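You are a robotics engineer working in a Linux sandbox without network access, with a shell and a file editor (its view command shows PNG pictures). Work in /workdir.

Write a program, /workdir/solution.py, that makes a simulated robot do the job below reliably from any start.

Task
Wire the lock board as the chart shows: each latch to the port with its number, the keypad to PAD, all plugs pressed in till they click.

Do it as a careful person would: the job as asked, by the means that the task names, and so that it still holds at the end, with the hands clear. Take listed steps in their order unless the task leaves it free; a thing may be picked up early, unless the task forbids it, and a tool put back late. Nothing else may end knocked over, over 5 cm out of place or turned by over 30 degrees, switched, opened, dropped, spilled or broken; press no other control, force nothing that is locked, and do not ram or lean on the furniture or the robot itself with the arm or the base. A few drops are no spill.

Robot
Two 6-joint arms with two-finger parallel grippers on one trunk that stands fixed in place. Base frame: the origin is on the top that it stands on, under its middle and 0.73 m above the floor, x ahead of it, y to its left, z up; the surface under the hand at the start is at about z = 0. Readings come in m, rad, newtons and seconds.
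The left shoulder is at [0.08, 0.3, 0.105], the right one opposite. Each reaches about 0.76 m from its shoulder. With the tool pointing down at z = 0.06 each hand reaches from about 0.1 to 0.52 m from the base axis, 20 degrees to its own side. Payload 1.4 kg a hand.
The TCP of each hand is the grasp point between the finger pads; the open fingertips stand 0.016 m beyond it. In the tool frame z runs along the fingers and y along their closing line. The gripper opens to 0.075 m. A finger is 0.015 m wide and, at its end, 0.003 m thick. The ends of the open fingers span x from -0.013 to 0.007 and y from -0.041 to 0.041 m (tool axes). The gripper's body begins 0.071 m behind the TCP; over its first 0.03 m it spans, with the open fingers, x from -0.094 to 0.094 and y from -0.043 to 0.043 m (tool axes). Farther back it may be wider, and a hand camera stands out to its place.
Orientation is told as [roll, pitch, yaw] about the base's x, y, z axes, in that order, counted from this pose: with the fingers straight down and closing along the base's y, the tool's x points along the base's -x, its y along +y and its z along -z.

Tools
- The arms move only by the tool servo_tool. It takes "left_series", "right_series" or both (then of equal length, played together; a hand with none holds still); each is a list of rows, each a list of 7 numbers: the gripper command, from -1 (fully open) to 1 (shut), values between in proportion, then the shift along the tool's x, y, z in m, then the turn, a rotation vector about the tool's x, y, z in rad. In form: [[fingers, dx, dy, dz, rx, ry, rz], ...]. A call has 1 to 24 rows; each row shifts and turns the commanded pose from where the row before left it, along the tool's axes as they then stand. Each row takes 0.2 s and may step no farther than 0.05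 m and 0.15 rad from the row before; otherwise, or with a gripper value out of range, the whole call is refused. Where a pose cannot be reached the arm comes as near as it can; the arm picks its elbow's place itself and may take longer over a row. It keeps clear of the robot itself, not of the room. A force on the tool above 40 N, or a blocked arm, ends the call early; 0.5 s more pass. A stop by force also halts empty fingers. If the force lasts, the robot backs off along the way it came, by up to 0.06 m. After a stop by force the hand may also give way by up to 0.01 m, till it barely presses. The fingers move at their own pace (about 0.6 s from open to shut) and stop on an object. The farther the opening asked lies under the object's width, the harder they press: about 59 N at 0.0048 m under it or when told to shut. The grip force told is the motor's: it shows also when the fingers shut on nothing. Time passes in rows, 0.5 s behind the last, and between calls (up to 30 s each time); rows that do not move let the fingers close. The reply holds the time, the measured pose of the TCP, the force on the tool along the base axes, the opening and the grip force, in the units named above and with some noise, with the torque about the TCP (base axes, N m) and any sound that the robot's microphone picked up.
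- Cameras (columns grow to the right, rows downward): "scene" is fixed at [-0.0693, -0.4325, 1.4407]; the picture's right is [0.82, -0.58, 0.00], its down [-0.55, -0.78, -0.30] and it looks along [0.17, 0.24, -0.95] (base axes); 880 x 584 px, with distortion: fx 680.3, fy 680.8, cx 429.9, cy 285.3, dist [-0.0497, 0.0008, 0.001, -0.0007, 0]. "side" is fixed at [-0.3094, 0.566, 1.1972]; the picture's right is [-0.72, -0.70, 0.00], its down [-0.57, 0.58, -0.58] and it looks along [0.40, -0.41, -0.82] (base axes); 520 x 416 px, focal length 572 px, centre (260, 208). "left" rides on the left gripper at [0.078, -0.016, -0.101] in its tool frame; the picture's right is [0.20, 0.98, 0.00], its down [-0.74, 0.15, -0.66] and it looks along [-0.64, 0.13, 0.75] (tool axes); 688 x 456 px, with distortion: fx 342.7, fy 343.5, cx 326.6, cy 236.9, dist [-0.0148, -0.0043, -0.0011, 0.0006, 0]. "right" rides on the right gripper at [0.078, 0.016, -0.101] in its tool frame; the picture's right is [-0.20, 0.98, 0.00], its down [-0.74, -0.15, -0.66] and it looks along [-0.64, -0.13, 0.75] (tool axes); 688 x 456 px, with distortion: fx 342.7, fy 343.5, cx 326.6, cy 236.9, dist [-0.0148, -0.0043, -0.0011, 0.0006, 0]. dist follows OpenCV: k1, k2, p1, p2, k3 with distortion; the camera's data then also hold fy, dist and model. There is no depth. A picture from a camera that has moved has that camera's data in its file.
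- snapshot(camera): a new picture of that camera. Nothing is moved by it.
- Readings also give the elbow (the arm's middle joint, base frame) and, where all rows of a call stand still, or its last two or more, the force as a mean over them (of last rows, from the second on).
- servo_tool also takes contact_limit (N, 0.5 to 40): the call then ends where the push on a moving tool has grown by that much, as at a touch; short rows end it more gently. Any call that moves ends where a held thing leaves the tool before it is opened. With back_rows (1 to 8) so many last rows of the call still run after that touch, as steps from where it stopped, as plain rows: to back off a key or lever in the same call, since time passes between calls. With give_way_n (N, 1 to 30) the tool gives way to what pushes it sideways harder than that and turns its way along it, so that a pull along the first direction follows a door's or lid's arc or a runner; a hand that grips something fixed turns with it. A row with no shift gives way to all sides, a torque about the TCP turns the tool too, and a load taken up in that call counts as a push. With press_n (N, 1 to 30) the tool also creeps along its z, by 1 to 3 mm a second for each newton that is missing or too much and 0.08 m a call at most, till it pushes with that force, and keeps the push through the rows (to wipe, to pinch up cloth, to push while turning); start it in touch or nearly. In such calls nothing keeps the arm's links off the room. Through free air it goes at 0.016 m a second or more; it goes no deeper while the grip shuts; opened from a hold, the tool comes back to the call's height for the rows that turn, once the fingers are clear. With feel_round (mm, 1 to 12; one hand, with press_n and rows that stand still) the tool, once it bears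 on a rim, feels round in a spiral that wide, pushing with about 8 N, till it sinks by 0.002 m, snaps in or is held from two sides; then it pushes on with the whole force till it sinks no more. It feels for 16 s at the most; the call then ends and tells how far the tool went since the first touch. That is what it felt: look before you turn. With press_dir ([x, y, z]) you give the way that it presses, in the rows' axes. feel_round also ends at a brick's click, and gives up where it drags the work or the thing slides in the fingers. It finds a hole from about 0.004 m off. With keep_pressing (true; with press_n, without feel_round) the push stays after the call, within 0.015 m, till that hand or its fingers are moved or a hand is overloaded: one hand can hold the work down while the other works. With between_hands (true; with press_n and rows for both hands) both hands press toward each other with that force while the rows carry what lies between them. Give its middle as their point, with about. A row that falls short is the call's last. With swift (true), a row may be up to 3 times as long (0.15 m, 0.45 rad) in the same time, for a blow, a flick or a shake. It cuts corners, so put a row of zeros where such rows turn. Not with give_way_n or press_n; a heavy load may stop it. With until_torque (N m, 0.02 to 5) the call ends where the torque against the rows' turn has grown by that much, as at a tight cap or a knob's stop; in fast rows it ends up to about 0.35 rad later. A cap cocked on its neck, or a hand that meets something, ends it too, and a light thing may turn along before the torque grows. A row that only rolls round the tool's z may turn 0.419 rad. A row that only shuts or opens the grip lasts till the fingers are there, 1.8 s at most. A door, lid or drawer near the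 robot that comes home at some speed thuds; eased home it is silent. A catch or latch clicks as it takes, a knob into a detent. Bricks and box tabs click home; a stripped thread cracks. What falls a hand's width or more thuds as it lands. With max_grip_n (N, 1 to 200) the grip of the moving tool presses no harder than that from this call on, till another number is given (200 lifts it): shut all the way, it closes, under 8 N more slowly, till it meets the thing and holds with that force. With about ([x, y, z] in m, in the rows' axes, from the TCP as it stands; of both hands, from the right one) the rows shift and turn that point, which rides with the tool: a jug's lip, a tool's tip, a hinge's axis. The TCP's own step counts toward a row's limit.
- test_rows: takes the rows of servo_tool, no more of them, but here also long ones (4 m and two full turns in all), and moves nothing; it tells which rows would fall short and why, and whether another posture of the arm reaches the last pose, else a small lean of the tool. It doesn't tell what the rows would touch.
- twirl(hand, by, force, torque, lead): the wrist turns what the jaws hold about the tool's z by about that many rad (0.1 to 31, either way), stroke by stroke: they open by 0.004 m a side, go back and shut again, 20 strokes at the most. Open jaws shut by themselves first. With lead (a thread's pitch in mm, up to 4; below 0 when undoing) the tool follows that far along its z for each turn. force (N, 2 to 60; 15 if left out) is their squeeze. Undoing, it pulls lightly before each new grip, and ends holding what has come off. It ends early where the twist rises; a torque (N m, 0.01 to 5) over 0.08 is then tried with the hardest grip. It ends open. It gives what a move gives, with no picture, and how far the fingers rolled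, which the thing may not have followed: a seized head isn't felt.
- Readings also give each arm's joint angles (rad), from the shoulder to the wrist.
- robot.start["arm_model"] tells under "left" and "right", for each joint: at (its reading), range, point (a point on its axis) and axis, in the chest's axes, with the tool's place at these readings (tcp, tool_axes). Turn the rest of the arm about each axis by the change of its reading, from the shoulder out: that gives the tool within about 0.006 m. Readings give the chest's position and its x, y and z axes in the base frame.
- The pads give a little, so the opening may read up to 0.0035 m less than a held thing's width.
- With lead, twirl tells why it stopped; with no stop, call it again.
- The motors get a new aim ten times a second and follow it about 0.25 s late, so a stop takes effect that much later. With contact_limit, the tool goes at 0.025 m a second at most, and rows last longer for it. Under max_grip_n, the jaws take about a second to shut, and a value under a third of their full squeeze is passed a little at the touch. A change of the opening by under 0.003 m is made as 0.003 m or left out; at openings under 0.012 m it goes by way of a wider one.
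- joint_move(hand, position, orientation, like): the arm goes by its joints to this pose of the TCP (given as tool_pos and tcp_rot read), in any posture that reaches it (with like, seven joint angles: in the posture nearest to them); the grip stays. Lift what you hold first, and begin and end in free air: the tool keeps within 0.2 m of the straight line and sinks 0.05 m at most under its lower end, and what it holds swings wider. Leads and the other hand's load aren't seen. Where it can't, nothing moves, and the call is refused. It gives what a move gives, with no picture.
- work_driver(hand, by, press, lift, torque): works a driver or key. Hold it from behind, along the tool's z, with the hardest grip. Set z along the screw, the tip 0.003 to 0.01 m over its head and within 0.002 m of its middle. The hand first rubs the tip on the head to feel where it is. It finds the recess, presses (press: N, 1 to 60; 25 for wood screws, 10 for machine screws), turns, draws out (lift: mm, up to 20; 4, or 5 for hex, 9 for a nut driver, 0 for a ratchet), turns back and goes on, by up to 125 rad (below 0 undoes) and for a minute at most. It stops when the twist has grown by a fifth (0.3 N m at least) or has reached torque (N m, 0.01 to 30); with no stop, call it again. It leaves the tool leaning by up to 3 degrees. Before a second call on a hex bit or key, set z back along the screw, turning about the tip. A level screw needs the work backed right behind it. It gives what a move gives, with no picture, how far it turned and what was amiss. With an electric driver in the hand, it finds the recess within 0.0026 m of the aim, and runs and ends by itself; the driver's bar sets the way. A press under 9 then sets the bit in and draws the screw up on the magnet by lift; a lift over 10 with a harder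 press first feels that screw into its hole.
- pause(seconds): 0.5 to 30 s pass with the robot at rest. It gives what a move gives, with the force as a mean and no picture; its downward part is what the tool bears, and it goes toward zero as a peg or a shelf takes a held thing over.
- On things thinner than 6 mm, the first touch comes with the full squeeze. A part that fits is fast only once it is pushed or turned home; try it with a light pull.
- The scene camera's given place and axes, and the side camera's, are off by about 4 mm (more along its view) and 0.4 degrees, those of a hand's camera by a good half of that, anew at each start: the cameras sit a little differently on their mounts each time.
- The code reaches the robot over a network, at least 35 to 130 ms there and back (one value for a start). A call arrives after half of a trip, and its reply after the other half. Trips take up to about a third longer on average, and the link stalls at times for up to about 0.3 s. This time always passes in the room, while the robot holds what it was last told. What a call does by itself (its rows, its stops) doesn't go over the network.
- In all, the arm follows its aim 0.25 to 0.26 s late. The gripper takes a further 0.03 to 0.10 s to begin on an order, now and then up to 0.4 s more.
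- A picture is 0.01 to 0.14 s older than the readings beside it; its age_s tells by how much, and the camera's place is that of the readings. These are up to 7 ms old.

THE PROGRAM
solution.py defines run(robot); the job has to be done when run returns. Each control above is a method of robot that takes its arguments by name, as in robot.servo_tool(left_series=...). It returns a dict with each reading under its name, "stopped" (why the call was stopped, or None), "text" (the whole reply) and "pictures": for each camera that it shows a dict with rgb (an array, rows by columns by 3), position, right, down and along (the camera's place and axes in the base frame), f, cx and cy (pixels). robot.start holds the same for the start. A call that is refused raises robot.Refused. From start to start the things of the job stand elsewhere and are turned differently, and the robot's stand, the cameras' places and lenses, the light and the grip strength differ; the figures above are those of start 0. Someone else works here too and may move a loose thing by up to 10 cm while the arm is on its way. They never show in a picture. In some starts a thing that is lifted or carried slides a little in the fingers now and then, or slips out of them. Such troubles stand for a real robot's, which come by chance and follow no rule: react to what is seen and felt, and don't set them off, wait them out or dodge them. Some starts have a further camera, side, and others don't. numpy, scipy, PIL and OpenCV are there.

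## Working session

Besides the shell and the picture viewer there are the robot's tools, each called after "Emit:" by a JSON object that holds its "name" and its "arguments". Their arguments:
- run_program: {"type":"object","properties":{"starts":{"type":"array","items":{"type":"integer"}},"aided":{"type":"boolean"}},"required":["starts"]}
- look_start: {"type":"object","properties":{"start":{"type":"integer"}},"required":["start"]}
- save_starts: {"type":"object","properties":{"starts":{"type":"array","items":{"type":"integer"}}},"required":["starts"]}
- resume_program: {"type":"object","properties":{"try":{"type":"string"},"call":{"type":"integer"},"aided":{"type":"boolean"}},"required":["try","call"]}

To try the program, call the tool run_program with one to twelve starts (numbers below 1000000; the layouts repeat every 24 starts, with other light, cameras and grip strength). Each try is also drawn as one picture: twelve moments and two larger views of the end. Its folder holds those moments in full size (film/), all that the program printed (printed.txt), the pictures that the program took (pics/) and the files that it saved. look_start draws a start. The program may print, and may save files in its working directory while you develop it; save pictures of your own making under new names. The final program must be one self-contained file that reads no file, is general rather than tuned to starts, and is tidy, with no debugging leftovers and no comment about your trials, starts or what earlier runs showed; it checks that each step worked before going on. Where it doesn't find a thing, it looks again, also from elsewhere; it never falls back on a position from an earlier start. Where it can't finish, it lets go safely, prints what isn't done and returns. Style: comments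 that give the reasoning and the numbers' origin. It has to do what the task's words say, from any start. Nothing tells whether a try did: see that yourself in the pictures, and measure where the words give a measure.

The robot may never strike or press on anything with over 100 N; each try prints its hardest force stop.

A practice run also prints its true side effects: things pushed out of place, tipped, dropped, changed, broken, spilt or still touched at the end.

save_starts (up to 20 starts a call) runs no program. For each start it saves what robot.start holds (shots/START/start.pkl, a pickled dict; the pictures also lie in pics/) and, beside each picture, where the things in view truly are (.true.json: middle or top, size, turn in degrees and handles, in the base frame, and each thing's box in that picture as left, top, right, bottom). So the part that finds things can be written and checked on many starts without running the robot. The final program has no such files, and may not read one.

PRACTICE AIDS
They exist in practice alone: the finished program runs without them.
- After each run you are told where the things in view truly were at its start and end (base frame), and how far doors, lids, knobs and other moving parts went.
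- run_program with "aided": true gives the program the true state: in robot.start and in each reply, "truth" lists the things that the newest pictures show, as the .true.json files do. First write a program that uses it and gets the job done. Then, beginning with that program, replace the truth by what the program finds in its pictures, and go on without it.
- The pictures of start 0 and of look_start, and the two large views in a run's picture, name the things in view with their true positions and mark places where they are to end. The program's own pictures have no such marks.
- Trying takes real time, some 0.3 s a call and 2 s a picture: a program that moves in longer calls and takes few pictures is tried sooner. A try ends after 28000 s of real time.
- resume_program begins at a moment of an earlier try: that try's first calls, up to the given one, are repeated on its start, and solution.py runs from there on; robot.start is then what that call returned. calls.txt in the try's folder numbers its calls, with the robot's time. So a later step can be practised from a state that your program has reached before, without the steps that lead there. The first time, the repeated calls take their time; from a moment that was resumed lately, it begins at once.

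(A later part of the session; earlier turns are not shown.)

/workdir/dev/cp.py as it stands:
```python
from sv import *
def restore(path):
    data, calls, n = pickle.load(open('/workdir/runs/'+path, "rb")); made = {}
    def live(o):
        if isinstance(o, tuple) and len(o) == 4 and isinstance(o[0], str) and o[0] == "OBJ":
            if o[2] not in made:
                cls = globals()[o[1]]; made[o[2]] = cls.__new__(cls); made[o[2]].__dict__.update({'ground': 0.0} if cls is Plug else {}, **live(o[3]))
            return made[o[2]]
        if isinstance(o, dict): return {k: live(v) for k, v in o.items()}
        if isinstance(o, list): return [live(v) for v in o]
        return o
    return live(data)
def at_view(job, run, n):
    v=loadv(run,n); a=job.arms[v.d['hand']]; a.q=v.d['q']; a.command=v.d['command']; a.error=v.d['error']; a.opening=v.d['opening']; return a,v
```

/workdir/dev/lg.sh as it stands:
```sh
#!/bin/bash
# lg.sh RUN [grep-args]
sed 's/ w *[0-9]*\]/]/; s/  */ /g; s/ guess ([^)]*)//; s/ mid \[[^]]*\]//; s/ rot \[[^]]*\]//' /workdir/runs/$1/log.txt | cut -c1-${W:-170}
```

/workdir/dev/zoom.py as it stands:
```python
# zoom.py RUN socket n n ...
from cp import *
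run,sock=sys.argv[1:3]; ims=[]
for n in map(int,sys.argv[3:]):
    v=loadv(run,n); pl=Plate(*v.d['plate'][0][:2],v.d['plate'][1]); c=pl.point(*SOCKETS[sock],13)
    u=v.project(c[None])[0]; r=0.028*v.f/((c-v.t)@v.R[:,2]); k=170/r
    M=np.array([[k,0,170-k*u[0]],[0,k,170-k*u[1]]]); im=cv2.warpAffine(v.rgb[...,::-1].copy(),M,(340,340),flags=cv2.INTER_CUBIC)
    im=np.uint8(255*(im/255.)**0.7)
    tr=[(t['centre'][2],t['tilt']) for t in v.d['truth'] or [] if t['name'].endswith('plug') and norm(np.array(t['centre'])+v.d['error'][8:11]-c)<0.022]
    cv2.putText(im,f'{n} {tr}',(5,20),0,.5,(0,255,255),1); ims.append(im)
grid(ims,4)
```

```bash
cd /workdir/dev; W=190 ./lg.sh 042_start44 | grep -v "rise \(latch\|port [12456]\|PAD\|key\)" | head -80
```

```text
[ 838 0.0] === CONNECT inspect
[ 840 1172.6] v222 right [-175.7 -78.2 141. ] f-180 t-14 r-1 marks 20 d[ 0.6 -0.9 0. ] 
[ 840 1172.6] rise port 3: 1.53 w5.1 [0.034]
[ 842 1174.7] v223 right [-64.2 -79.2 154.6] f-179 t-30 r-0 marks 6 d[-1.1 1.5 0.4] 
[ 842 1174.7] rise port 3: 1.30 w18.8 [0.034]
[ 842 1174.7] RAISED {'port 3': np.float64(1.3)}
[ 842 1174.7] === CONNECT press port 3
[ 842 1174.7] best of 1: 1.5 r[-42. 28. 31.] hd0 tl0 y0.0 q1.00 right [-45.6 27. 39.9] f-165 t-15 r0
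[ 844 1177.3] v224 right [-54.9 23.2 90.1] f-165 t-15 r-0 marks 8 d[ 1.5 -1.7 0.1] 
[ 844 1177.3] track r[-42. 28. 31.] hd0 tl0 y0.0 q1.00 TRUE[-31. 27. 30.4] hd-167 tl4
[ 844 1177.3] grasp 1.4 [-45.6 27. 39.9] f-165 t-15 r0 (x-1.3 y0.0 z9.5 a15) 0.032
[ 846 1179.0] v225 right [-51.1 27.5 53.1] f-165 t-15 r-0 marks 7 d[-1.4 1.6 0. ] 
[ 846 1179.0] track r[-42. 28. 31.] hd0 tl0 y0.0 q1.00 TRUE[-31. 27. 30.4] hd-167 tl4
[ 847 1180.2] settled off [-0.6 0.8 -1.8]
[ 852 1187.3] !! servo_tool heard pop stopped None
[ 852 1187.3] bear [ 0. 0. 10.] aim [-42. 28. 21.] got [-30.7 38.6 46.1] F [ 0.2 0.5 -1.4]
[ 854 1188.1] v226 right [-38.4 33.7 83.6] f-165 t-19 r2 marks 9 d[ 0.3 -0.6 -0.9] 
[ 854 1188.1] held (x-2.4 y0.1 z4.0 a12) q0.76 span 15.0 tip [-32.5 36.4 58.8] TRUE[-23. 34. 77.4] hd-166 tl8
[ 854 1188.1] cp source [-42. 28. 31.]
[ 854 1188.1] INSERT port 3 (x-2.4 y0.1 z4.0 a12) facing 240
[ 856 1191.2] v227 right [-37.6 19.6 71.7] f-120 t-12 r-0 marks 6 d[-0.6 0.9 0.1] 
[ 856 1191.2] held (x-2.6 y0.0 z4.2 a13) q0.71 span 15.0 tip [-36. 22.1 46.1] TRUE[-24.1 22. 66.4] hd-121 tl1
[ 857 1194.3] land [-33.6 24. 16.3] F [ 2.3 2.2 11. ]
[ 858 1194.3] v228 right [-34.2 19.7 42.9] f-120 t-13 r-0 marks 7 d[ 1.1 -1.4 1.1] TIP [-32.5 22.7 17.4]
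[ 858 1194.3] held (x-2.2 y0.1 z3.8 a11) q0.57 span 15.0 tip [-32.4 22.9 17.7] TRUE[-21.1 22. 37.4] hd-121 tl1
[ 858 1194.3] held (x-2.0 y0.2 z3.5 a10) q0.59 span 15.0 tip [-32.6 22.9 18. ] TRUE[-21.1 22. 37.4] hd-121 tl1
[ 858 1194.3] GAUGED (x-2.0 y0.1 z3.5 a11) tip [-32.6 22.7 18. ]
[ 859 1197.6] land [-42.2 28.6 14.9] F [0.6 1.4 6.9]
[ 860 1197.6] v229 right [-42.9 26.1 39.4] f-120 t-11 r0 marks 5 d[ 0.6 -0. -0.4] TIP [-41.6 28.6 14.4]
[ 861 1199.7] bear [ -0. -0. -18.] aim [-42. 28. 9.] got [-43.2 28.1 6.8] F [ 0.9 0.1 21.7]
[ 862 1201.6] !! servo_tool heard snap stopped None
[ 862 1201.6] bear [ -0. -0. -26.] aim [-42. 28. 9.] got [-43.6 26.1 5.4] F [-1. -0.6 23.5]
[ 866 1206.1] === CONNECT inspect
[ 868 1207.8] v230 right [-147.5 -113. 143.8] f-120 t-15 r-0 marks 12 d[-0.7 0.5 0.2] 
[ 868 1207.8] rise port 3: -2.15 w3.3 [0.033]
[ 870 1209.8] v231 right [-62.7 -37.4 154.7] f-120 t-30 r-0 marks 5 d[-0.4 0.4 0.2] 
[ 870 1209.8] rise port 3: 2.47 w10.7 [0.033]
[ 872 1211.8] v232 right [-159.2 56.7 164.2] f-120 t-31 r0 marks 3 d[-0.3 -0.1 -0.1] 
[ 872 1211.8] rise port 3: 2.41 w6.9 [0.033]
[ 872 1211.8] RAISED {'port 3': np.float64(1.7)}
[ 872 1211.8] === CONNECT press port 3
[ 872 1211.8] best of 1: 1.5 r[-42. 28. 31.] hd0 tl0 y0.0 q1.00 right [-43.8 24.8 39.9] f-120 t-15 r0
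[ 874 1214.6] v233 right [-51.2 13.2 89.3] f-119 t-15 r-0 marks 7 d[-0.1 0.1 -0.4] 
[ 874 1214.6] track r[-42. 28. 31.] hd0 tl0 y0.0 q1.00 TRUE[-29.1 28. 29.4] hd-122 tl4
[ 874 1214.6] grasp 1.4 [-43.8 24.8 39.9] f-120 t-15 r0 (x-1.3 y0.0 z9.5 a15) 0.032
[ 876 1216.3] v234 right [-44.4 20.6 53.1] f-120 t-15 r-0 marks 7 d[ 0.9 -0.9 0.1] 
[ 876 1216.3] track r[-42. 28. 31.] hd0 tl0 y0.0 q1.00 TRUE[-29.1 28. 29.4] hd-122 tl4
[ 878 1218.3] settled off [ 1.4 -0.4 -2.6]
[ 883 1225.8] bear [ -0. -0. -18.] aim [-42. 28. 9.] got [-42.9 27.9 3.6] F [ 1.6 0.5 19. ]
[ 887 1230.2] === CONNECT inspect
[ 889 1231.9] v235 right [-148.1 -111.6 142.6] f-120 t-15 r-0 marks 12 d[-0.7 0.7 0.3] 
[ 889 1231.9] rise port 3: 1.29 w4.0 [0.032]
[ 891 1234.0] v236 right [-60.2 -35.1 155.4] f-120 t-30 r-0 marks 5 d[-0.5 0.7 -0.1] 
[ 891 1234.0] rise port 3: 0.81 w11.8 [0.032]
[ 891 1234.0] RAISED {}
[ 892 1238.8] END seated ['keypad', 'PAD', 'latch 2', 'port 2', 'latch 4', 'port 4', 'latch 6', 'port 6', 'latch 1', 'port 1', 'latch 3', 'latch 5', 'port 5', 'port 3']
```

```bash
cd /workdir/dev; python3 zoom.py 042_start44 "port 3" 224 226 227 228 229 230 231 232 233 234 235 236
```

```text
(no output)
```

View /workdir/dev/t.png

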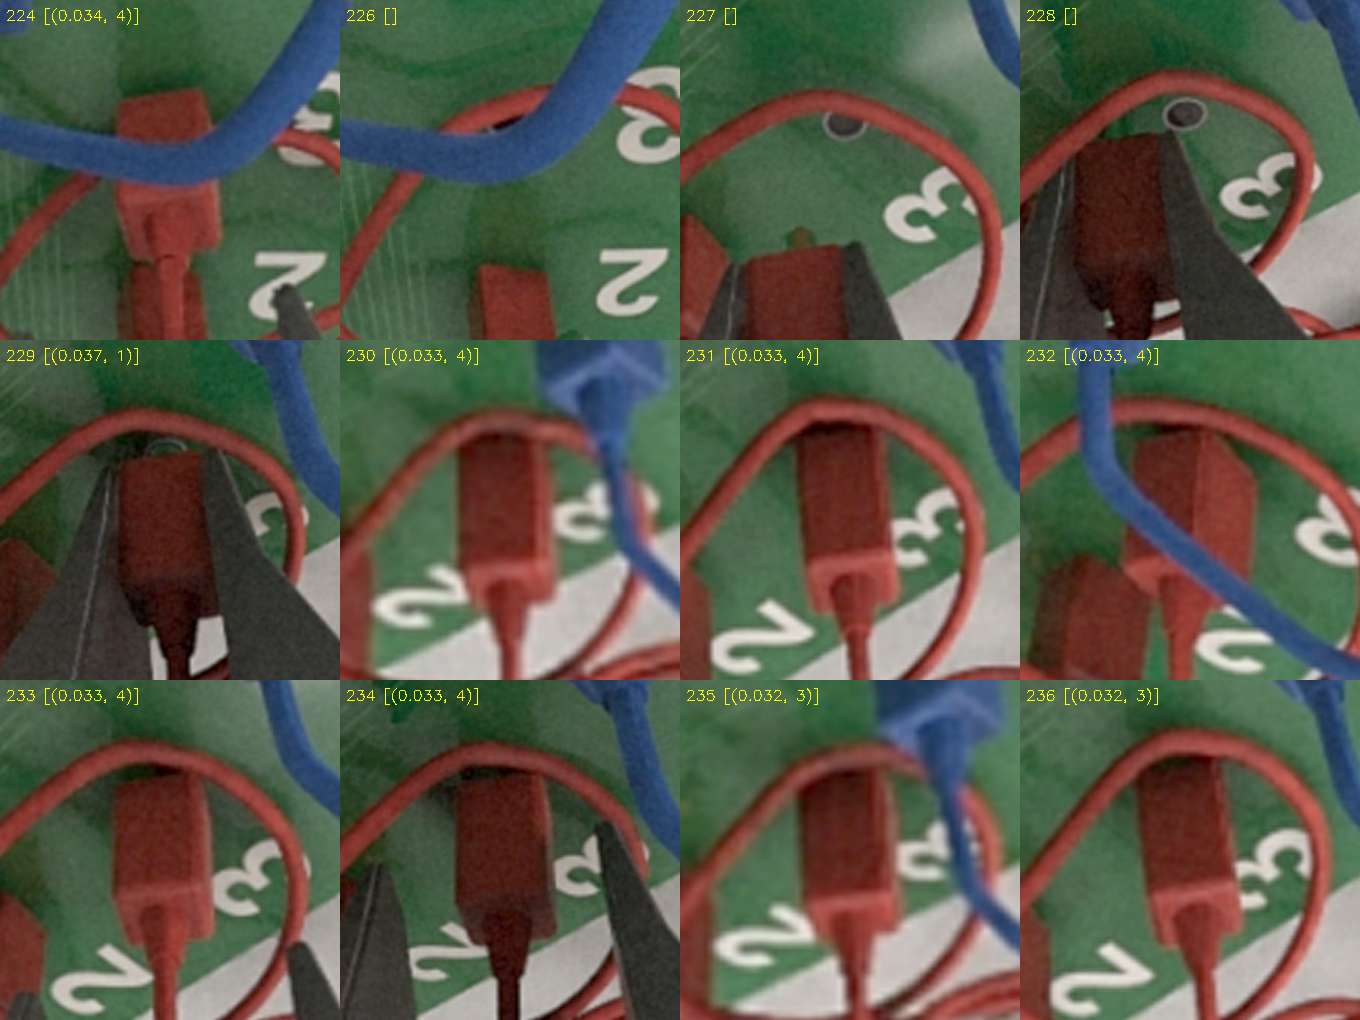

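```bash
cd /workdir; sed -n 110,290p src/20_plate.py; cat src/33_cord.py src/35_fingers.py
```

```text
    n, sum_i, sum_t = corr(mask, ones) + 1e-3, corr(I, ones), corr(mask, T)
    var_i = np.maximum(corr(I * I, ones) - sum_i ** 2 / n, 0)
    var_t = np.maximum(corr(mask, T * T) - sum_t ** 2 / n, 0)
    score = (corr(I, T) - sum_i * sum_t / n) / np.sqrt((var_i + n * noise ** 2) * var_t + 1e-3)
    return np.where(var_t > 0.55 * (T * T).sum(), score, 0)


def peak(score):
    """Row and column of the maximum to a fraction of a pixel, and its height (0 on the rim)."""
    i, j = np.unravel_index(score.argmax(), score.shape)
    if not (0 < i < score.shape[0] - 1 and 0 < j < score.shape[1] - 1):
        return i, j, 0.0

    def vertex(a, b, c):
        return 0.5 * (a - c) / min(a - 2 * b + c, -1e-9)

    return i + vertex(*score[i - 1:i + 2, j]), j + vertex(*score[i, j - 1:j + 2]), score[i, j]


# ---------------------------------------------------------------------------
# The lock board
# ---------------------------------------------------------------------------
# Sizes in mm, measured on the part by photogrammetry. The origin lies midway between ports 2
# and 5, x toward the chart, y to the left. Board, latches and keypad end in one plane, TOP.

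TOP = 0.018
PORT = {n: (42 - 42 * ((n - 1) % 3), 28 if n <= 3 else -28) for n in range(1, 7)}
LATCH = {n: (62 - 80 * ((n - 1) // 2), 150 if n % 2 else -150) for n in range(1, 7)}
PAD, KEYPAD = (-82, 0), (-165, -97)
SOCKETS = {"keypad": KEYPAD, "PAD": PAD, **{f"latch {n}": LATCH[n] for n in LATCH},
           **{f"port {n}": PORT[n] for n in PORT}}
# The blue lead may lie on the red ones, so it goes first. Far latches go before near ones,
# whose cords would arch in the hand's way.
WIRING = [("blue", "keypad", "PAD")] + [("red", f"latch {n}", f"port {n}") for n in (2, 4, 6, 1, 3, 5)]
# Boxes as centre x, y and half sizes.
PLATE_BOX = (-48, 0, 155, 225)
BOARD_BOX = (-9, 0, 95, 70)
KEYPAD_BOX = (-164.5, -135, 26.5, 55)
LATCH_BOX = {n: (x, 167 * np.sign(y), 26, 35) for n, (x, y) in LATCH.items()}
# The print's letters as strokes (right, down) in hundredths of their height.
STROKES = {
    "1": [[-23, -27, 5, -41, 3, 41], [-23, 44, 28, 44]],
    "2": [[-24, -28, -14, -40, 3, -42, 18, -37, 24, -21, 17, -6, -16, 24, -28, 41, 26, 41]],
    "3": [[-24, -30, -12, -40, 3, -42, 19, -35, 23, -21, 9, -1, -3, -1, 10, -1, 25, 18, 20, 35, 1, 42,
           -16, 39, -26, 28]],
    "4": [[17, 45, 15, -44, -33, 22, 31, 25]],
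    "5": [[22, -42, -21, -41, -23, -2, 3, -9, 20, -3, 27, 18, 19, 36, 3, 42, -13, 40, -25, 30]],
    "6": [[21, -33, 10, -41, -6, -41, -19, -31, -26, -5, -21, 27, -11, 39, 4, 42, 19, 35, 26, 18, 20, 0,
           7, -7, -17, -2, -22, 12]],
    "7": [[-23, -40, 24, -39, -1, 8, -9, 37]],
    "8": [[-5, -2, -14, -5, -22, -23, -16, -36, 0, -40, 15, -36, 23, -25, 12, -3, -15, 0, -25, 21, -18, 36,
           0, 41, 18, 36, 25, 20, 18, 6, 9, -3]],
    "9": [[-20, 32, -10, 38, 4, 39, 18, 30, 24, 9, 20, -26, 12, -37, -2, -40, -18, -35, -24, -17, -19, 0,
           -7, 7, 15, 3, 23, -12]],
    "0": [[-5, -39, -18, -31, -24, -1, -18, 33, 1, 41, 18, 32, 24, 2, 19, -30, 6, -39, -5, -39]],
    "P": [[-30, 40, -31, -41, 11, -40, 25, -33, 30, -19, 25, -1, 9, 6, -30, 7]],
    "A": [[-36, 41, 1, -46, 36, 42], [-24, 18, 24, 17]],
    "D": [[-32, 39, -33, -40, 6, -39, 27, -26, 33, 1, 25, 28, 6, 39, -35, 39]],
}
MAP_X, MAP_Y, MAP_STEP = 130.0, 250.0, 0.4      # the drawing's upper left corner and pixel size
PLATE_MATCH = 0.24                              # the drawing's correlation with other things stays under this


def draw_plate():
    """The plate seen from above, and its landmarks as boxes that each hold a distinct pattern."""
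    fine = MAP_STEP / 3
    image = np.full((round(360 / fine), round(500 / fine), 3), 125, np.uint8)
    marks = []

    def pixel(x, y):
        return round((MAP_Y - y) / fine) + 1, round((MAP_X - x) / fine) + 1

    def box(x, y, a, b, colour):
        cv2.rectangle(image, pixel(x + a, y + b), pixel(x - a, y - b), colour, -1)

    def disc(x, y, radius, colour):
        cv2.circle(image, pixel(x, y), round(radius / fine), colour, -1)

    def letter(name, x, y, height):
        for s in STROKES[name]:
            line = [pixel(x - v * height / 100, y - u * height / 100) for u, v in zip(s[::2], s[1::2])]
            cv2.polylines(image, [np.array(line)], False, (225,) * 3, round(0.186 * height / fine))

    black = (38,) * 3
    box(*PLATE_BOX, (195,) * 3)
    box(*BOARD_BOX, (40, 115, 58))
    box(*KEYPAD_BOX, (45,) * 3)
    box(71.7, 0, 9.5, 19.6, black)                          # the chip
    for s in (1, -1):
        box(73, 49 * s, 6, 6.9, (200, 175, 115))            # gold pads
        marks += [(73, 49 * s, 10, 11), (71.7, 12 * s, 12.5, 12)]
    for n in range(1, 7):
        raised = {1: 0.5, 4: 0.75}.get(n, 0.0)              # these two stand a little high
        x, y = PORT[n]
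        disc(x, y, 3.9, (140,) * 3)
        disc(x, y, 3.1, black)
        letter(str(n), x + raised, 54 * np.sign(y) + 0.27, 20)
        marks += [(x, y, 7, 7), (x, 54 * np.sign(y), 13, 11)]
        x, y = LATCH[n]
        box(*LATCH_BOX[n], (175,) * 3)
        disc(x, y, 3.1, black)
        box(x, 184 * np.sign(y), 14.7, 11.7, (40, 95, 108))
        letter(str(n), x + raised, 184 * np.sign(y) + 0.2, 24.6)
        marks += [(x, y, 7, 7), (x, 184 * np.sign(y), 17.5, 14.5)]
    for x, y in (PAD, KEYPAD):
        box(x, y, 7.2, 5.3, (150,) * 3)
        box(x, y, 6.4, 4.5, black)
        marks.append((x, y, 10.5, 8.5))
    for name, y in zip("PAD", (-25.2, -34.6, -46.6)):
        letter(name, -82, y, 11.5)
    marks.append((-82, -36, 9, 19))
    for n, name in enumerate("1234567890"):
        x, y = -153.2 - 21.8 * (n // 5), -120.8 - 14.48 * (n % 5)
        box(x, y - 0.3, 8.4, 6.1, (75,) * 3)
        letter(name, x, y, 9.4 if n < 6 else 10)
        marks.append((x, y, 9.5, 7))
    return cv2.resize(image, None, fx=1 / 3, fy=1 / 3, interpolation=cv2.INTER_AREA), marks


PLATE_MAP, MARKS = draw_plate()
MARK_MAP = cv2.GaussianBlur(PLATE_MAP[..., 1].astype(np.float32), (0, 0), 1.0)


class Plate:
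    """Where the plate stands in the base frame."""

    def __init__(self, x, y, yaw):
        self.origin, self.yaw, self.R = np.array([x, y, TOP]), yaw, rot_z(yaw)

    def point(self, x, y, z=0.0):
        return self.origin + np.stack(np.broadcast_arrays(x, y, z), -1) @ self.R.T / 1000

    def local(self, points):
        return (points - self.origin) @ self.R * 1000

    def marks_in(self, view, reach):
        """The landmarks found within `reach` mm of where they are expected: points and pixels."""
        grey = view.rgb[..., 1].astype(np.float32)
        leads = np.maximum(view.colour("red"), view.colour("blue")) > 0.2
        free = view.free * (1 - cv2.dilate(leads.astype(np.float32), np.ones((5, 5))))
        points, pixels = [], []
        for x, y, a, b in MARKS:
            if not view.shows(self.point(x, y))[0]:
                continue
            i, j, a, b, n = (round(v / MAP_STEP) for v in (MAP_X - x, MAP_Y - y, a, b, reach))
            rows, cols = np.mgrid[i - a - n:i + a + n + 1, j - b - n:j + b + n + 1]
            grid = self.point(MAP_X - rows * MAP_STEP, MAP_Y - cols * MAP_STEP)
            mask = (view.sample(free, grid) > 0.99).astype(np.float32)
            di, dj, score = peak(masked_match(view.sample(grey, grid), mask,
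                                              MARK_MAP[i - a:i + a + 1, j - b:j + b + 1], 4.0))
            if score > 0.7:
                points.append(self.point(x, y))
                pixels.append(view.project(self.point(x - (di - n) * MAP_STEP, y - (dj - n) * MAP_STEP)))
        return np.reshape(points, (-1, 3)), np.reshape(pixels, (-1, 2))


def plate_pattern(rgb):
    """Greenness and lightness against the surroundings; both bear shade and exposure."""
    level = np.log(rgb.astype(np.float32) + 12)
    pattern = np.dstack([1.5 * np.maximum(level[..., 1] - level[..., 0] - 0.1, 0), level.mean(2)])
    return pattern - cv2.GaussianBlur(pattern, (0, 0), 6)


def search_plate(view, centre=(0.4, 0.05), reach=(0.15, 0.35), yaw=0.0):
    """Score and Plate for the best match within `reach` (x, y) of `centre` and 12 degrees of `yaw`."""
    step = 2.0
    small = cv2.resize(PLATE_MAP, None, fx=MAP_STEP / step, fy=MAP_STEP / step, interpolation=cv2.INTER_AREA)
    template, image = plate_pattern(small), cv2.GaussianBlur(view.balanced(), (0, 0), 0.8)
    n, m = (round(r * 1000 / step) for r in reach)
    rows, cols = np.mgrid[-n:small.shape[0] + n, -m:small.shape[1] + m]
    edge, matches = (step - MAP_STEP) / 2, []
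    for turn in yaw + np.radians(np.arange(-12, 13, 2)):
        guess = Plate(centre[0], centre[1], turn)
        grid = guess.point(MAP_X - edge - rows * step, MAP_Y - edge - cols * step)
        seen = cv2.erode((view.sample(view.free, grid) > 0.99).astype(np.float32), np.ones((5, 5)))
        pattern = plate_pattern(view.sample(image, grid)) * seen[..., None]
        i, j, score = peak(cv2.matchTemplate(pattern, template, cv2.TM_CCORR_NORMED))
        matches.append((score, Plate(*guess.point((n - i) * step, (m - j) * step)[:2], turn)))
    return max(matches, key=first)
# ---------------------------------------------------------------------------
# Cords in pictures
# ---------------------------------------------------------------------------

CORD_STEP = 0.006
CORD_STEPS = 49                     # give or take 3: a cord measures 0.3 m from sleeve to sleeve
CORD_ARCH = 0.18                    # so it arches no higher than this


def cord_end(plug):
    return plug.place + SHAPE[plug.kind].sleeve[:, 2].min() * plug.nose


def cord_misfit(view, kind, plate):
    """What speaks against a cord at given points: 0 on its colour, 3 well off it, 0.6 if they are hidden."""
    # Over the green board a thin cord is washed out, but still a ridge of its hue.
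    level = np.log(view.balanced() + 7)
    hue = level[..., 0 if kind == "red" else 2] - level[..., 1]
    ridge = (hue > 0.08) & (cv2.morphologyEx(hue, cv2.MORPH_TOPHAT, np.ones((9, 9))) > 0.35)
    off = cv2.distanceTransform(np.uint8(~ridge & (view.colour(kind) < -0.5)), cv2.DIST_L2, 5)
    high = np.minimum(cv2.GaussianBlur(off, (0, 0), 0.8) ** 2 / 4, 3) - 0.6
    high *= cv2.erode(view.free, np.ones((5, 5)))
    low = high.copy()
    for x, y, a, b in (BOARD_BOX, KEYPAD_BOX, *LATCH_BOX.values()):
        top = view.project(plate.point(x + a * CORNERS[:, 0], y + b * CORNERS[:, 1]))
        cv2.fillConvexPoly(low, np.round(hull(top)).astype(np.int32), 0.0)
    return lambda points: 0.6 + np.where(points[..., 2] < TOP, view.sample(low, points), view.sample(high, points))


def cord_beams(misfits, plug):
    """Follow the cord from `plug` through space by a beam search over its bends.

    Gives after each step the best paths, their last directions and their costs.
    """
    bends = np.vstack([np.zeros((1, 2))] + [ring(size, 0)[::skip, :2] for size, skip in ((0.13, 2), (0.3, 1), (0.5, 2))])
    paths, ways, costs = cord_end(plug)[None, None], -plug.nose[None], np.zeros(1)
    while True:
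        yield paths, ways, costs
        across = np.cross(ways, np.eye(3)[np.abs(ways).argmin(1)])
        across /= np.linalg.norm(across, axis=1, keepdims=True)
        ways = ways[:, None] + bends @ np.stack([across, np.cross(ways, across)], 1)
        ways /= np.linalg.norm(ways, axis=2, keepdims=True)
        points = paths[:, -1:] + CORD_STEP * ways
        astray = points[..., 2] - np.clip(points[..., 2], -0.002, CORD_ARCH)
        costs = costs[:, None] + (bends ** 2).sum(1) / 0.1 + (astray / 0.003) ** 2
        costs += sum(misfit(points) for misfit in misfits) * 2 / len(misfits)
        # Of paths that end alike only the best is kept, so that the beam stays broad.
        order = np.argsort(costs, axis=None)[:12000]
        cells = np.round(np.dstack([points / 0.003, ways / 0.4]).reshape(-1, 6)[order]) @ 997.0 ** np.arange(-1, 5)
        i, j = np.unravel_index(order[np.sort(np.unique(cells, return_index=True)[1])[:1500]], costs.shape)
        paths, ways, costs = np.hstack([paths[i], points[i, j, None]]), ways[i, j], costs[i, j]


def trace_cord(views, plate, plug, ends):
    """The likeliest course of the cord from `plug`, and for each of `ends` the misfit a step if it leads there.

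    A search may lose its cord where another one crosses, so one comes to meet it from each end.
    """
    misfits = [cord_misfit(view, plug.kind, plate) for view in views]
    out, scores = list(itertools.islice(cord_beams(misfits, plug), CORD_STEPS + 1)), []
    for end in ends:
        back, least = list(itertools.islice(cord_beams(misfits, end), 36)), np.inf
        for step in (20, 30, 40, CORD_STEPS):
            paths, ways, costs = out[step - 3]
            for other, against, more in back[CORD_STEPS - step:CORD_STEPS - step + 7:2]:
                joint = cdist(np.c_[paths[:, -1] / 0.004, 2.2 * ways], np.c_[other[:, -1] / 0.004, -2.2 * against], "sqeuclidean")
                least = min(least, (joint + costs[:, None] + more).min())
        scores.append(least / CORD_STEPS)
    return out[-1][0][0], scores
# ---------------------------------------------------------------------------
# The fingers in the hand's own picture
# ---------------------------------------------------------------------------

# A finger's cross-sections (z, x from, x to, y from, y to; y from its pad), fitted to its outline.
FINGER = np.array([[14.2, -5.5, 6.4, 0.0, 2.9],
                   [-12.9, -29.4, 6.7, 0.8, 7.5],
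                   [-61.8, -62.4, 7.0, 4.3, 27.8]]) / 1000


def finger_parts(opening):
    return [np.array([[x, s * (opening / 2 + y), z]
                      for z, *xs, y0, y1 in FINGER[k:k + 2] for x in xs for y in (y0, y1)])
            for s in (1, -1) for k in (0, 1)]


def camera_mount(hand):
    """The hand camera's nominal axes and place in the tool frame, from the robot's data."""
    s = SIDE[hand]
    along = np.array([-0.6428, 0.1332 * s, 0.7544])
    right = np.array([0.2029 * s, 0.9792, 0.0])
    along /= norm(along)
    right -= along * (right @ along)
    right /= norm(right)
    return np.array([right, np.cross(along, right), along]).T, np.array([0.0782, -0.0162 * s, -0.1013])


def finger_outlines(view, mount, opening):
    return [hull(view.project(part, mount)) for part in finger_parts(opening)]


def measure_mount(view, mount, opening):
    """The camera's true place on the hand, from the dark fingers' outline; None if unclear."""
    grey = cv2.GaussianBlur(view.rgb.astype(np.float32).max(2), (0, 0), 0.6)
    R, place = mount
    for reach in (14, 5, 2):
        outlines = finger_outlines(view, (R, place), opening)
        points, normals = (np.vstack(a) for a in zip(*(along_outline(o, 2.0, 1.0) for o in outlines)))
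        # The model is good for the fingers' front halves, which lie above the picture's lower third.
        keep = (np.min([outside(o, points + normals) for o in outlines], 0) > 0.5) & (points[:, 1] < 290)
        steps = np.arange(-reach - 3, reach + 3.1, 0.5)
        across, edges = profiles(grey, points[keep], normals[keep], steps), []
        # The fingers' grey level goes with the exposure, and their lit faces are lighter than the rest.
        lit = 1.4 * np.median(across.min(1)) + 25
        for point, normal, v in zip(points[keep], normals[keep], across):
            rise = np.where(v[:-4] < lit, np.log(v[4:] + 5) - np.log(v[:-4] + 5), 0)
            i = rise[3:-4].argmax() + 5
            if v[i + 5] > 1.45 * v[i - 5] + 10:
                dark = 1 - np.clip((v[i - 4:i + 5] - v[i - 5]) / (v[i + 5] - v[i - 5]), 0, 1)
                edges.append(point + normal * (steps[i - 4] - 0.25 + 0.5 * dark.sum()))
        if len(edges) < 100:
            return None

        def misfit(place):
            return np.min([outside(o, np.array(edges)) for o in finger_outlines(view, (R, place), opening)], 0)

        place = robust_fit(misfit, mount[1], [0.003] * 3, 0.25 * reach, place)
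    return place if np.median(np.abs(misfit(place))) < 0.6 else None
```

```bash
cd /workdir; cat src/50_room.py; awk 'length>120 {print FILENAME":"FNR": "length}' src/*.py; cat dev/mk.py
```

```text
# ---------------------------------------------------------------------------
# What the hand has to keep clear of
# ---------------------------------------------------------------------------

def finger_balls():
    """One finger as balls (x, y, z, radius), with its pad in the plane y = 0."""
    balls = []
    for z in np.array([12.7, 6, -1, -8, -16, -27, -40, -55]) / 1000:
        x0, x1, y0, y1 = (np.interp(-z, -FINGER[:, 0], FINGER[:, k]) for k in range(1, 5))
        r = (y1 - y0) / 2
        balls += [[x, y0 + r, z, r] for x in np.linspace(x0 + r, x1 - r, int((x1 - x0) / 0.011) + 2)]
    return np.array(balls)


FINGER_BALLS = finger_balls()
# The gripper's body, its motor and the camera, in tool axes, from the robot's data and pictures.
BODY_BALLS = np.array([[x, y, -0.086, 0.016] for x in (-0.08, -0.055, -0.03, -0.003) for y in (-0.029, 0, 0.029)]
                      + [[-0.044, 0, -0.13, 0.04], [0.085, 0.012, -0.108, 0.026], [0.085, -0.012, -0.108, 0.026]])
# The camera pole and the arms' feet and columns, as wide as test_rows keeps the hand off them.
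TRUNK_BALLS = np.array([[0, 0, 0.01, 0.065]] + [[0, 0, z, 0.03] for z in np.arange(0.06, 0.5, 0.04)]
                       + [[0.06, s * y, z, r] for s in (1, -1) for y, z, r in (
                           (0.3, 0.105, 0.066), (0.3, 0.05, 0.058), (0.23, 0, 0.058), (0.3, 0, 0.058), (0.37, 0, 0.058))])
HANG = np.array([-0.04, 0.0, -0.04])      # where a held lead's cord turns downward from the leaning hand
CHART_LEAN, CHART_FOOT, CHART_WIDTH = np.radians(30), 128.0, 410.0
# Boxes on the plate and round it, with the level of their tops (mm over the bench). The keypad
# counts as 5 mm higher, for its keys. The last four are the neighbour's station, the side wall,
# the back wall and the cartons behind the robot.
BOXES = np.array([(0, 0, 2000, 2000, 0), (*PLATE_BOX, 3), (*BOARD_BOX, 18), (*KEYPAD_BOX, 23)]
                 + [(*box, 18) for box in LATCH_BOX.values()]
                 + [(x, 207 * np.sign(y), 9, 5, 18) for x, y in LATCH.values()]
                 + [(0, 1470, 2000, 1000, 110), (0, -1940, 2000, 1000, 2000),
                    (1375, 0, 1000, 2000, 2000), (-1550, 0, 1000, 2000, 200)], float)


def arm_balls(arm, q, opening):
    """Hand and links as balls in the base frame. The farther from the fingertips, the less well
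    their place is known, so they grow by 6 % of that distance."""
    finger = FINGER_BALLS + [0, opening / 2, 0, 0]
    hand = np.vstack([finger, finger * [1, -1, 1, 1], BODY_BALLS])
    hand[:, 3] += 0.06 * np.maximum(0.0127 - hand[:, 2], 0)
    p, R = arm.true_pose(q)
    hand[:, :3] = hand[:, :3] @ R.T + p
    shoulder, elbow, pitch, yaw = forward(arm.hand, q)[2]
    links = np.vstack([np.linspace(shoulder, elbow, 5)[3:], np.linspace(elbow, pitch, 5)[1:], yaw])
    return np.vstack([hand, np.c_[links, np.full(len(links), 0.055)]])


def thinned(hand, joints):
    """Of closely spaced waypoints, those that make one servo row each."""
    poses = [forward(hand, q)[:2] for q in joints]
    kept, (last_p, last_R) = [], poses[0]
    for q, pose, (p, R) in zip(joints[1:], poses[1:], poses[2:]):
        if norm(p - last_p) > 0.043 or norm(rot_vector(last_R.T @ R)) > 0.14:
            kept.append(q)
            last_p, last_R = pose
    return kept + [joints[-1]]


def plug_balls(plug):
    return np.array([[*(plug.place + z * plug.nose), r]
                     for z, r in ((0.016, 0.003), (0.006, 0.008), (-0.006, 0.008), (-0.019, 0.004))])


def find_chart(views, plate):
    """The chart's span along the plate's y (mm), from its two green columns; else all it could take."""
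    z, y = np.mgrid[30:200:5.0, -450:451:5.0]
    face = plate.point(CHART_FOOT + 15 + z * np.tan(CHART_LEAN), y, z - 1000 * TOP)
    rgb = np.array([view.sample(view.balanced(), face) for view in views])
    green = np.any((rgb[..., 1] - rgb[..., 0]) / (rgb[..., 1] + 10) > 0.25, 0).mean(0)
    middles = np.arange(-150, 151, 5)
    score = [min(green[np.abs(y[0] - middle - side) < 45].mean() for side in (-135, 135)) for middle in middles]
    middle, doubt = (middles[np.argmax(score)], 20) if max(score) > 0.25 else (0, 110)
    return middle - CHART_WIDTH / 2 - doubt, middle + CHART_WIDTH / 2 + doubt


class Room:
    def __init__(self, plate, arms):
        self.plate, self.arms = plate, arms
        self.chart = -315.0, 315.0
        self.seated = {}                        # the plugs that have clicked, by socket
        self.loose = []                         # the other plugs, as last seen
        self.failed = []                        # tool poses at which the step in hand went wrong

    def on_bench(self, place):
        """Whether a place belongs to this work: in the arms' reach, between the bench's end and
        the neighbour's station, and not on the chart."""
        x, y, _ = self.plate.local(place)
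        return (min(norm(place - arm_base(hand)) for hand in SIDE) < 0.66 and place[0] > 0 and -610 < y < 470
                and not (x > CHART_FOOT + 25 and self.chart[0] + 20 < y < self.chart[1] - 20))

    def seems_seated(self, plug):
        """Whether a plug that was seen is one of the seated ones. From afar these seem up to 25 mm off."""
        return any(norm(plug.place - other.place) < (0.03 if plug.nose[2] < -0.85 else 0.015)
                   for other in self.seated.values() if other.kind == plug.kind)

    def ground_at(self, place):
        """The level on which a plug there would rest: that of a box if it is well over one, else the bench's."""
        inside = np.all(np.abs(self.plate.local(place)[:2] - BOXES[:, :2]) < BOXES[:, 2:4] - 4, axis=1)
        return TOP if BOXES[inside, 4].max(initial=0) > 10 else 0.0

    def obstacles(self, arm, target=None, now=False):
        """Balls for the trunk, all plugs but `target`, and the other arm: as it is now, or parked."""
        other = self.arms["left" if arm.hand == "right" else "right"]
        limb = arm_balls(other, other.q if now else self.rest(other), FULL_OPENING)[2 * len(FINGER_BALLS) - 10:]
        balls = [TRUNK_BALLS, limb + [0, 0, 0, 0.045]]
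        for plug in [*self.seated.values(), *self.loose]:
            if target is None or norm(plug.place - target.place) > 0.013:
                balls.append(plug_balls(plug))
        return np.vstack(balls)

    def gap(self, arm, q, opening, obstacles):
        """The least distance between the arm at these joint angles and the room."""
        balls = arm_balls(arm, q, opening)
        x, y, z = self.plate.local(balls[:, :3]).T[:, :, None] + np.array([0, 0, 1000 * TOP])[:, None, None]
        beyond = np.array([np.abs(x - BOXES[:, 0]) - BOXES[:, 2], np.abs(y - BOXES[:, 1]) - BOXES[:, 3], z - BOXES[:, 4]])
        boxes = np.linalg.norm(np.maximum(beyond, 0), axis=0) + np.minimum(beyond.max(0), 0)
        before = (CHART_FOOT - x) * np.cos(CHART_LEAN) + z * np.sin(CHART_LEAN)
        chart = np.max([before, self.chart[0] - y, y - self.chart[1]], 0)
        others = cdist(balls[:, :3], obstacles[:, :3]) - obstacles[:, 3]
        return (np.hstack([boxes / 1000, chart / 1000, others]).min(1) - balls[:, 3]).min()

    def strain(self, arm, poses, opening, obstacles):
        """A cost that grows near the joints' ends, the room and poses that failed; inf if it can't be."""
        joints = [arm.joints_for(*pose, rounds=1) for pose in poses]
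        margin = min(map(joint_margin, joints))
        if margin < 0.03:
            return np.inf
        gap = min(self.gap(arm, q, opening, obstacles) for q in joints)
        alike = sum(np.exp(-(norm(p - poses[0][0]) / 0.05) ** 2 - 2 * (3 - np.trace(R.T @ poses[0][1])))
                    for p, R in self.failed)
        return np.inf if gap < -0.001 else 0.15 / margin + np.exp(-gap / 0.004) + 3 * alike

    def route(self, arm, goal, height):
        """Joint waypoints to `goal` and the least gap along them.

        They lie on a line in joint space, but the shoulder leans back as far as it takes to
        pass at `height` and clear of things.
        """
        obstacles = self.obstacles(arm, now=True)
        ends = [arm.true_pose(q)[0] for q in (arm.q, goal)]
        length = norm(ends[1] - ends[0]) + 0.04 * np.abs(goal - arm.q)[4:].max()
        n = int(max(length / 0.012, norm(goal - arm.q) / 0.05)) + 1
        joints, least = [], np.inf
        for share in np.arange(1, n) / n:
            line = arm.q + (goal - arm.q) * share
            level = min(height, ends[0][2] + 1.5 * length * share, ends[1][2] + 1.5 * length * (1 - share))
            leaning = [q for q in line - np.outer(np.arange(0, 0.8, 0.025), np.eye(7)[1]) if outreach(q) > 0.08]
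            q = next((q for q in leaning if (arm.true_pose(q)[0][2] >= level or q is leaning[-1])
                      and self.gap(arm, q, arm.opening, obstacles) > 0.008), line)
            if q is line:
                least = min(least, self.gap(arm, line, arm.opening, obstacles))
            joints.append(q)
        return thinned(arm.hand, [arm.q, *joints, goal]), least

    @staticmethod
    def raised(arm, height):
        """Joint angles with the TCP straight over its place; the hand leans outward as far as that takes."""
        p, R = arm.pose
        axis = np.cross(p - arm_base(arm.hand), UP)
        options = [arm.joints_for(np.r_[p[:2], max(p[2], height)], rot(lean * axis / norm(axis)) @ R)
                   for lean in np.arange(0, 0.9, 0.1)]
        return next((q for q in options if joint_margin(q) > 0), arm.q)

    def rest(self, arm):
        """Joint angles with the arm drawn in, high, and turned 80 degrees away from the plate."""
        x, y, _ = self.plate.origin - arm_base(arm.hand)
        away = np.arctan2(y, x) + SIDE[arm.hand] * np.radians(80)
        return inverse(arm.hand, arm_base(arm.hand) + 0.24 * heading(away) + 0.11 * UP,
                       tool_axes(away + np.pi, np.radians(-35)))

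    def viewpoint(self, arm, points, earlier=(), steep=1.0):
        """Cost, pose and line of sight for a look at the points, unlike the `earlier` lines of sight.

        `steep` is the sine of the best angle for that line against the bench.
        """
        # The line of sight through the middle of the picture's upper half, clear of the fingers.
        sight = np.array([-0.39, 0.08 * SIDE[arm.hand], 0.917])
        target = (np.min(points, 0) + np.max(points, 0)) / 2
        obstacles, best = self.obstacles(arm), (np.inf, None, None)
        for facing, tilt, far in itertools.product(range(0, 360, 30), range(-30, 46, 15), (0.25, 0.3, 0.35)):
            R = tool_axes(np.radians(facing), np.radians(tilt))
            ray = R @ sight
            camera = target - far * ray
            p = camera - R @ arm.mount[1]
            q = inverse(arm.hand, p, R)
            if joint_margin(q) > 0:
                # Best from near by, but with the fingers over the arching cords.
                hidden = 1 - arm.open_view.seen_from((R @ arm.mount[0], camera)).shows(points).mean()
                cost = (8 * far + 4 * abs(steep + ray[2]) + 6 * hidden + 30 * max(0.16 - p[2], 0) + 0.6 * norm(q - arm.q)
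                        + sum(4 * np.exp(-norm(ray - other) / 0.3) for other in earlier))
                if cost < best[0]:
                    cost += self.strain(arm, [(p, R)], FULL_OPENING, obstacles)
                    best = min(best, (cost, (p, R), ray), key=first)
        return best

    def open_ground(self):
        """Places round board and latches, and how far each is from boxes, chart, plugs and wired cords."""
        x, y = np.mgrid[-260:90:20, -330:331:20]
        outside = (x < -130) | (np.abs(y) > 210)
        x, y = x[outside, None], y[outside, None]
        beyond = np.array([np.abs(x - BOXES[2:, 0]) - BOXES[2:, 2], np.abs(y - BOXES[2:, 1]) - BOXES[2:, 3]])
        edges = np.linalg.norm(np.maximum(beyond, 0), axis=0) + np.minimum(beyond.max(0), 0)
        # The hand needs 30 mm more room before the chart than a finger does.
        chart = np.max([CHART_FOOT - x, self.chart[0] - y, y - self.chart[1]], 0) - 30
        places = self.plate.point(x[:, 0], y[:, 0], np.full(len(x), -16))
        taken = [plug.place for plug in [*self.seated.values(), *self.loose]] + [
            place for _, a, b in WIRING if a in self.seated and b in self.seated
            for place in np.linspace(self.seated[a].place, self.seated[b].place, 6)]
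        return places, np.hstack([edges / 1000, chart / 1000, cdist(places, np.reshape(taken, (-1, 3))) - 0.01]).min(1)

    def detour(self, start, by, goal):
        """How much longer a cord gets on seated plugs that it may catch, if its end goes to `goal` by way of `by`."""
        swept = np.float32([start, by, goal])[:, :2].copy()
        return max([norm(plug.place - start) + norm(goal - plug.place) - norm(goal - start) for plug in self.seated.values()
                    if cv2.pointPolygonTest(swept, plug.place[:2].tolist(), True) > -0.03], default=0.0)

    def hanging(self, arm, place, levels):
        """Joint angles that hang a held lead over `place` from each of the levels; None if there are none.

        The hand has to lean outward to get so high. It rolls so that the cord leaves it sideways.
        """
        x, y, _ = place - arm_base(arm.hand)
        obstacles, options = self.obstacles(arm), []
        for lean, roll in itertools.product(np.radians(range(45, 91, 5)), (1.7, -1.7)):
            R = tool_axes(np.arctan2(y, x) + np.pi, -lean) @ rot_z(roll)
            poses = [(np.r_[(place - R @ HANG)[:2], level], R) for level in levels]
            cost = self.strain(arm, poses, 0.015, obstacles)
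            if cost < np.inf:
                joints = [arm.joints_for(*pose) for pose in poses]
                options.append((cost + 2 * lean + 0.3 * norm(joints[0] - arm.q), joints))
        return min(options, key=first)[1] if options else None
src/33_cord.py:35: 121
src/33_cord.py:66: 130
src/50_room.py:22: 122
src/50_room.py:115: 122
src/50_room.py:189: 121
src/50_room.py:214: 124
src/60_plan.py:153: 125
src/60_plan.py:175: 127
src/70_job.py:330: 121
src/70_job.py:488: 129
src/70_job.py:495: 131
src/70_job.py:500: 121
# usage: mk.py [limit] [checkpoint]   (debug build)    |   mk.py final
import glob,sys
a=sys.argv[1:]
files=sorted(glob.glob('/workdir/src/[0-8]*.py'))
if a and a[0]=='final':
    text="\n\n\n".join(open(f).read().strip("\n") for f in files+['/workdir/src/90_run.py'])+"\n"
else:
    text="\n\n\n".join(open(f).read().strip("\n") for f in files+['/workdir/dev/dbg.py']+a[2:])+"\n"
    text+=f"LIMIT={int(a[0]) if a else 0}\nRESUME={a[1] if len(a)>1 and a[1]!='-' else None!r}\n"
compile(text,'solution.py','exec')
open('/workdir/solution.py','w').write(text)
print(len(text.splitlines()),'lines')
```

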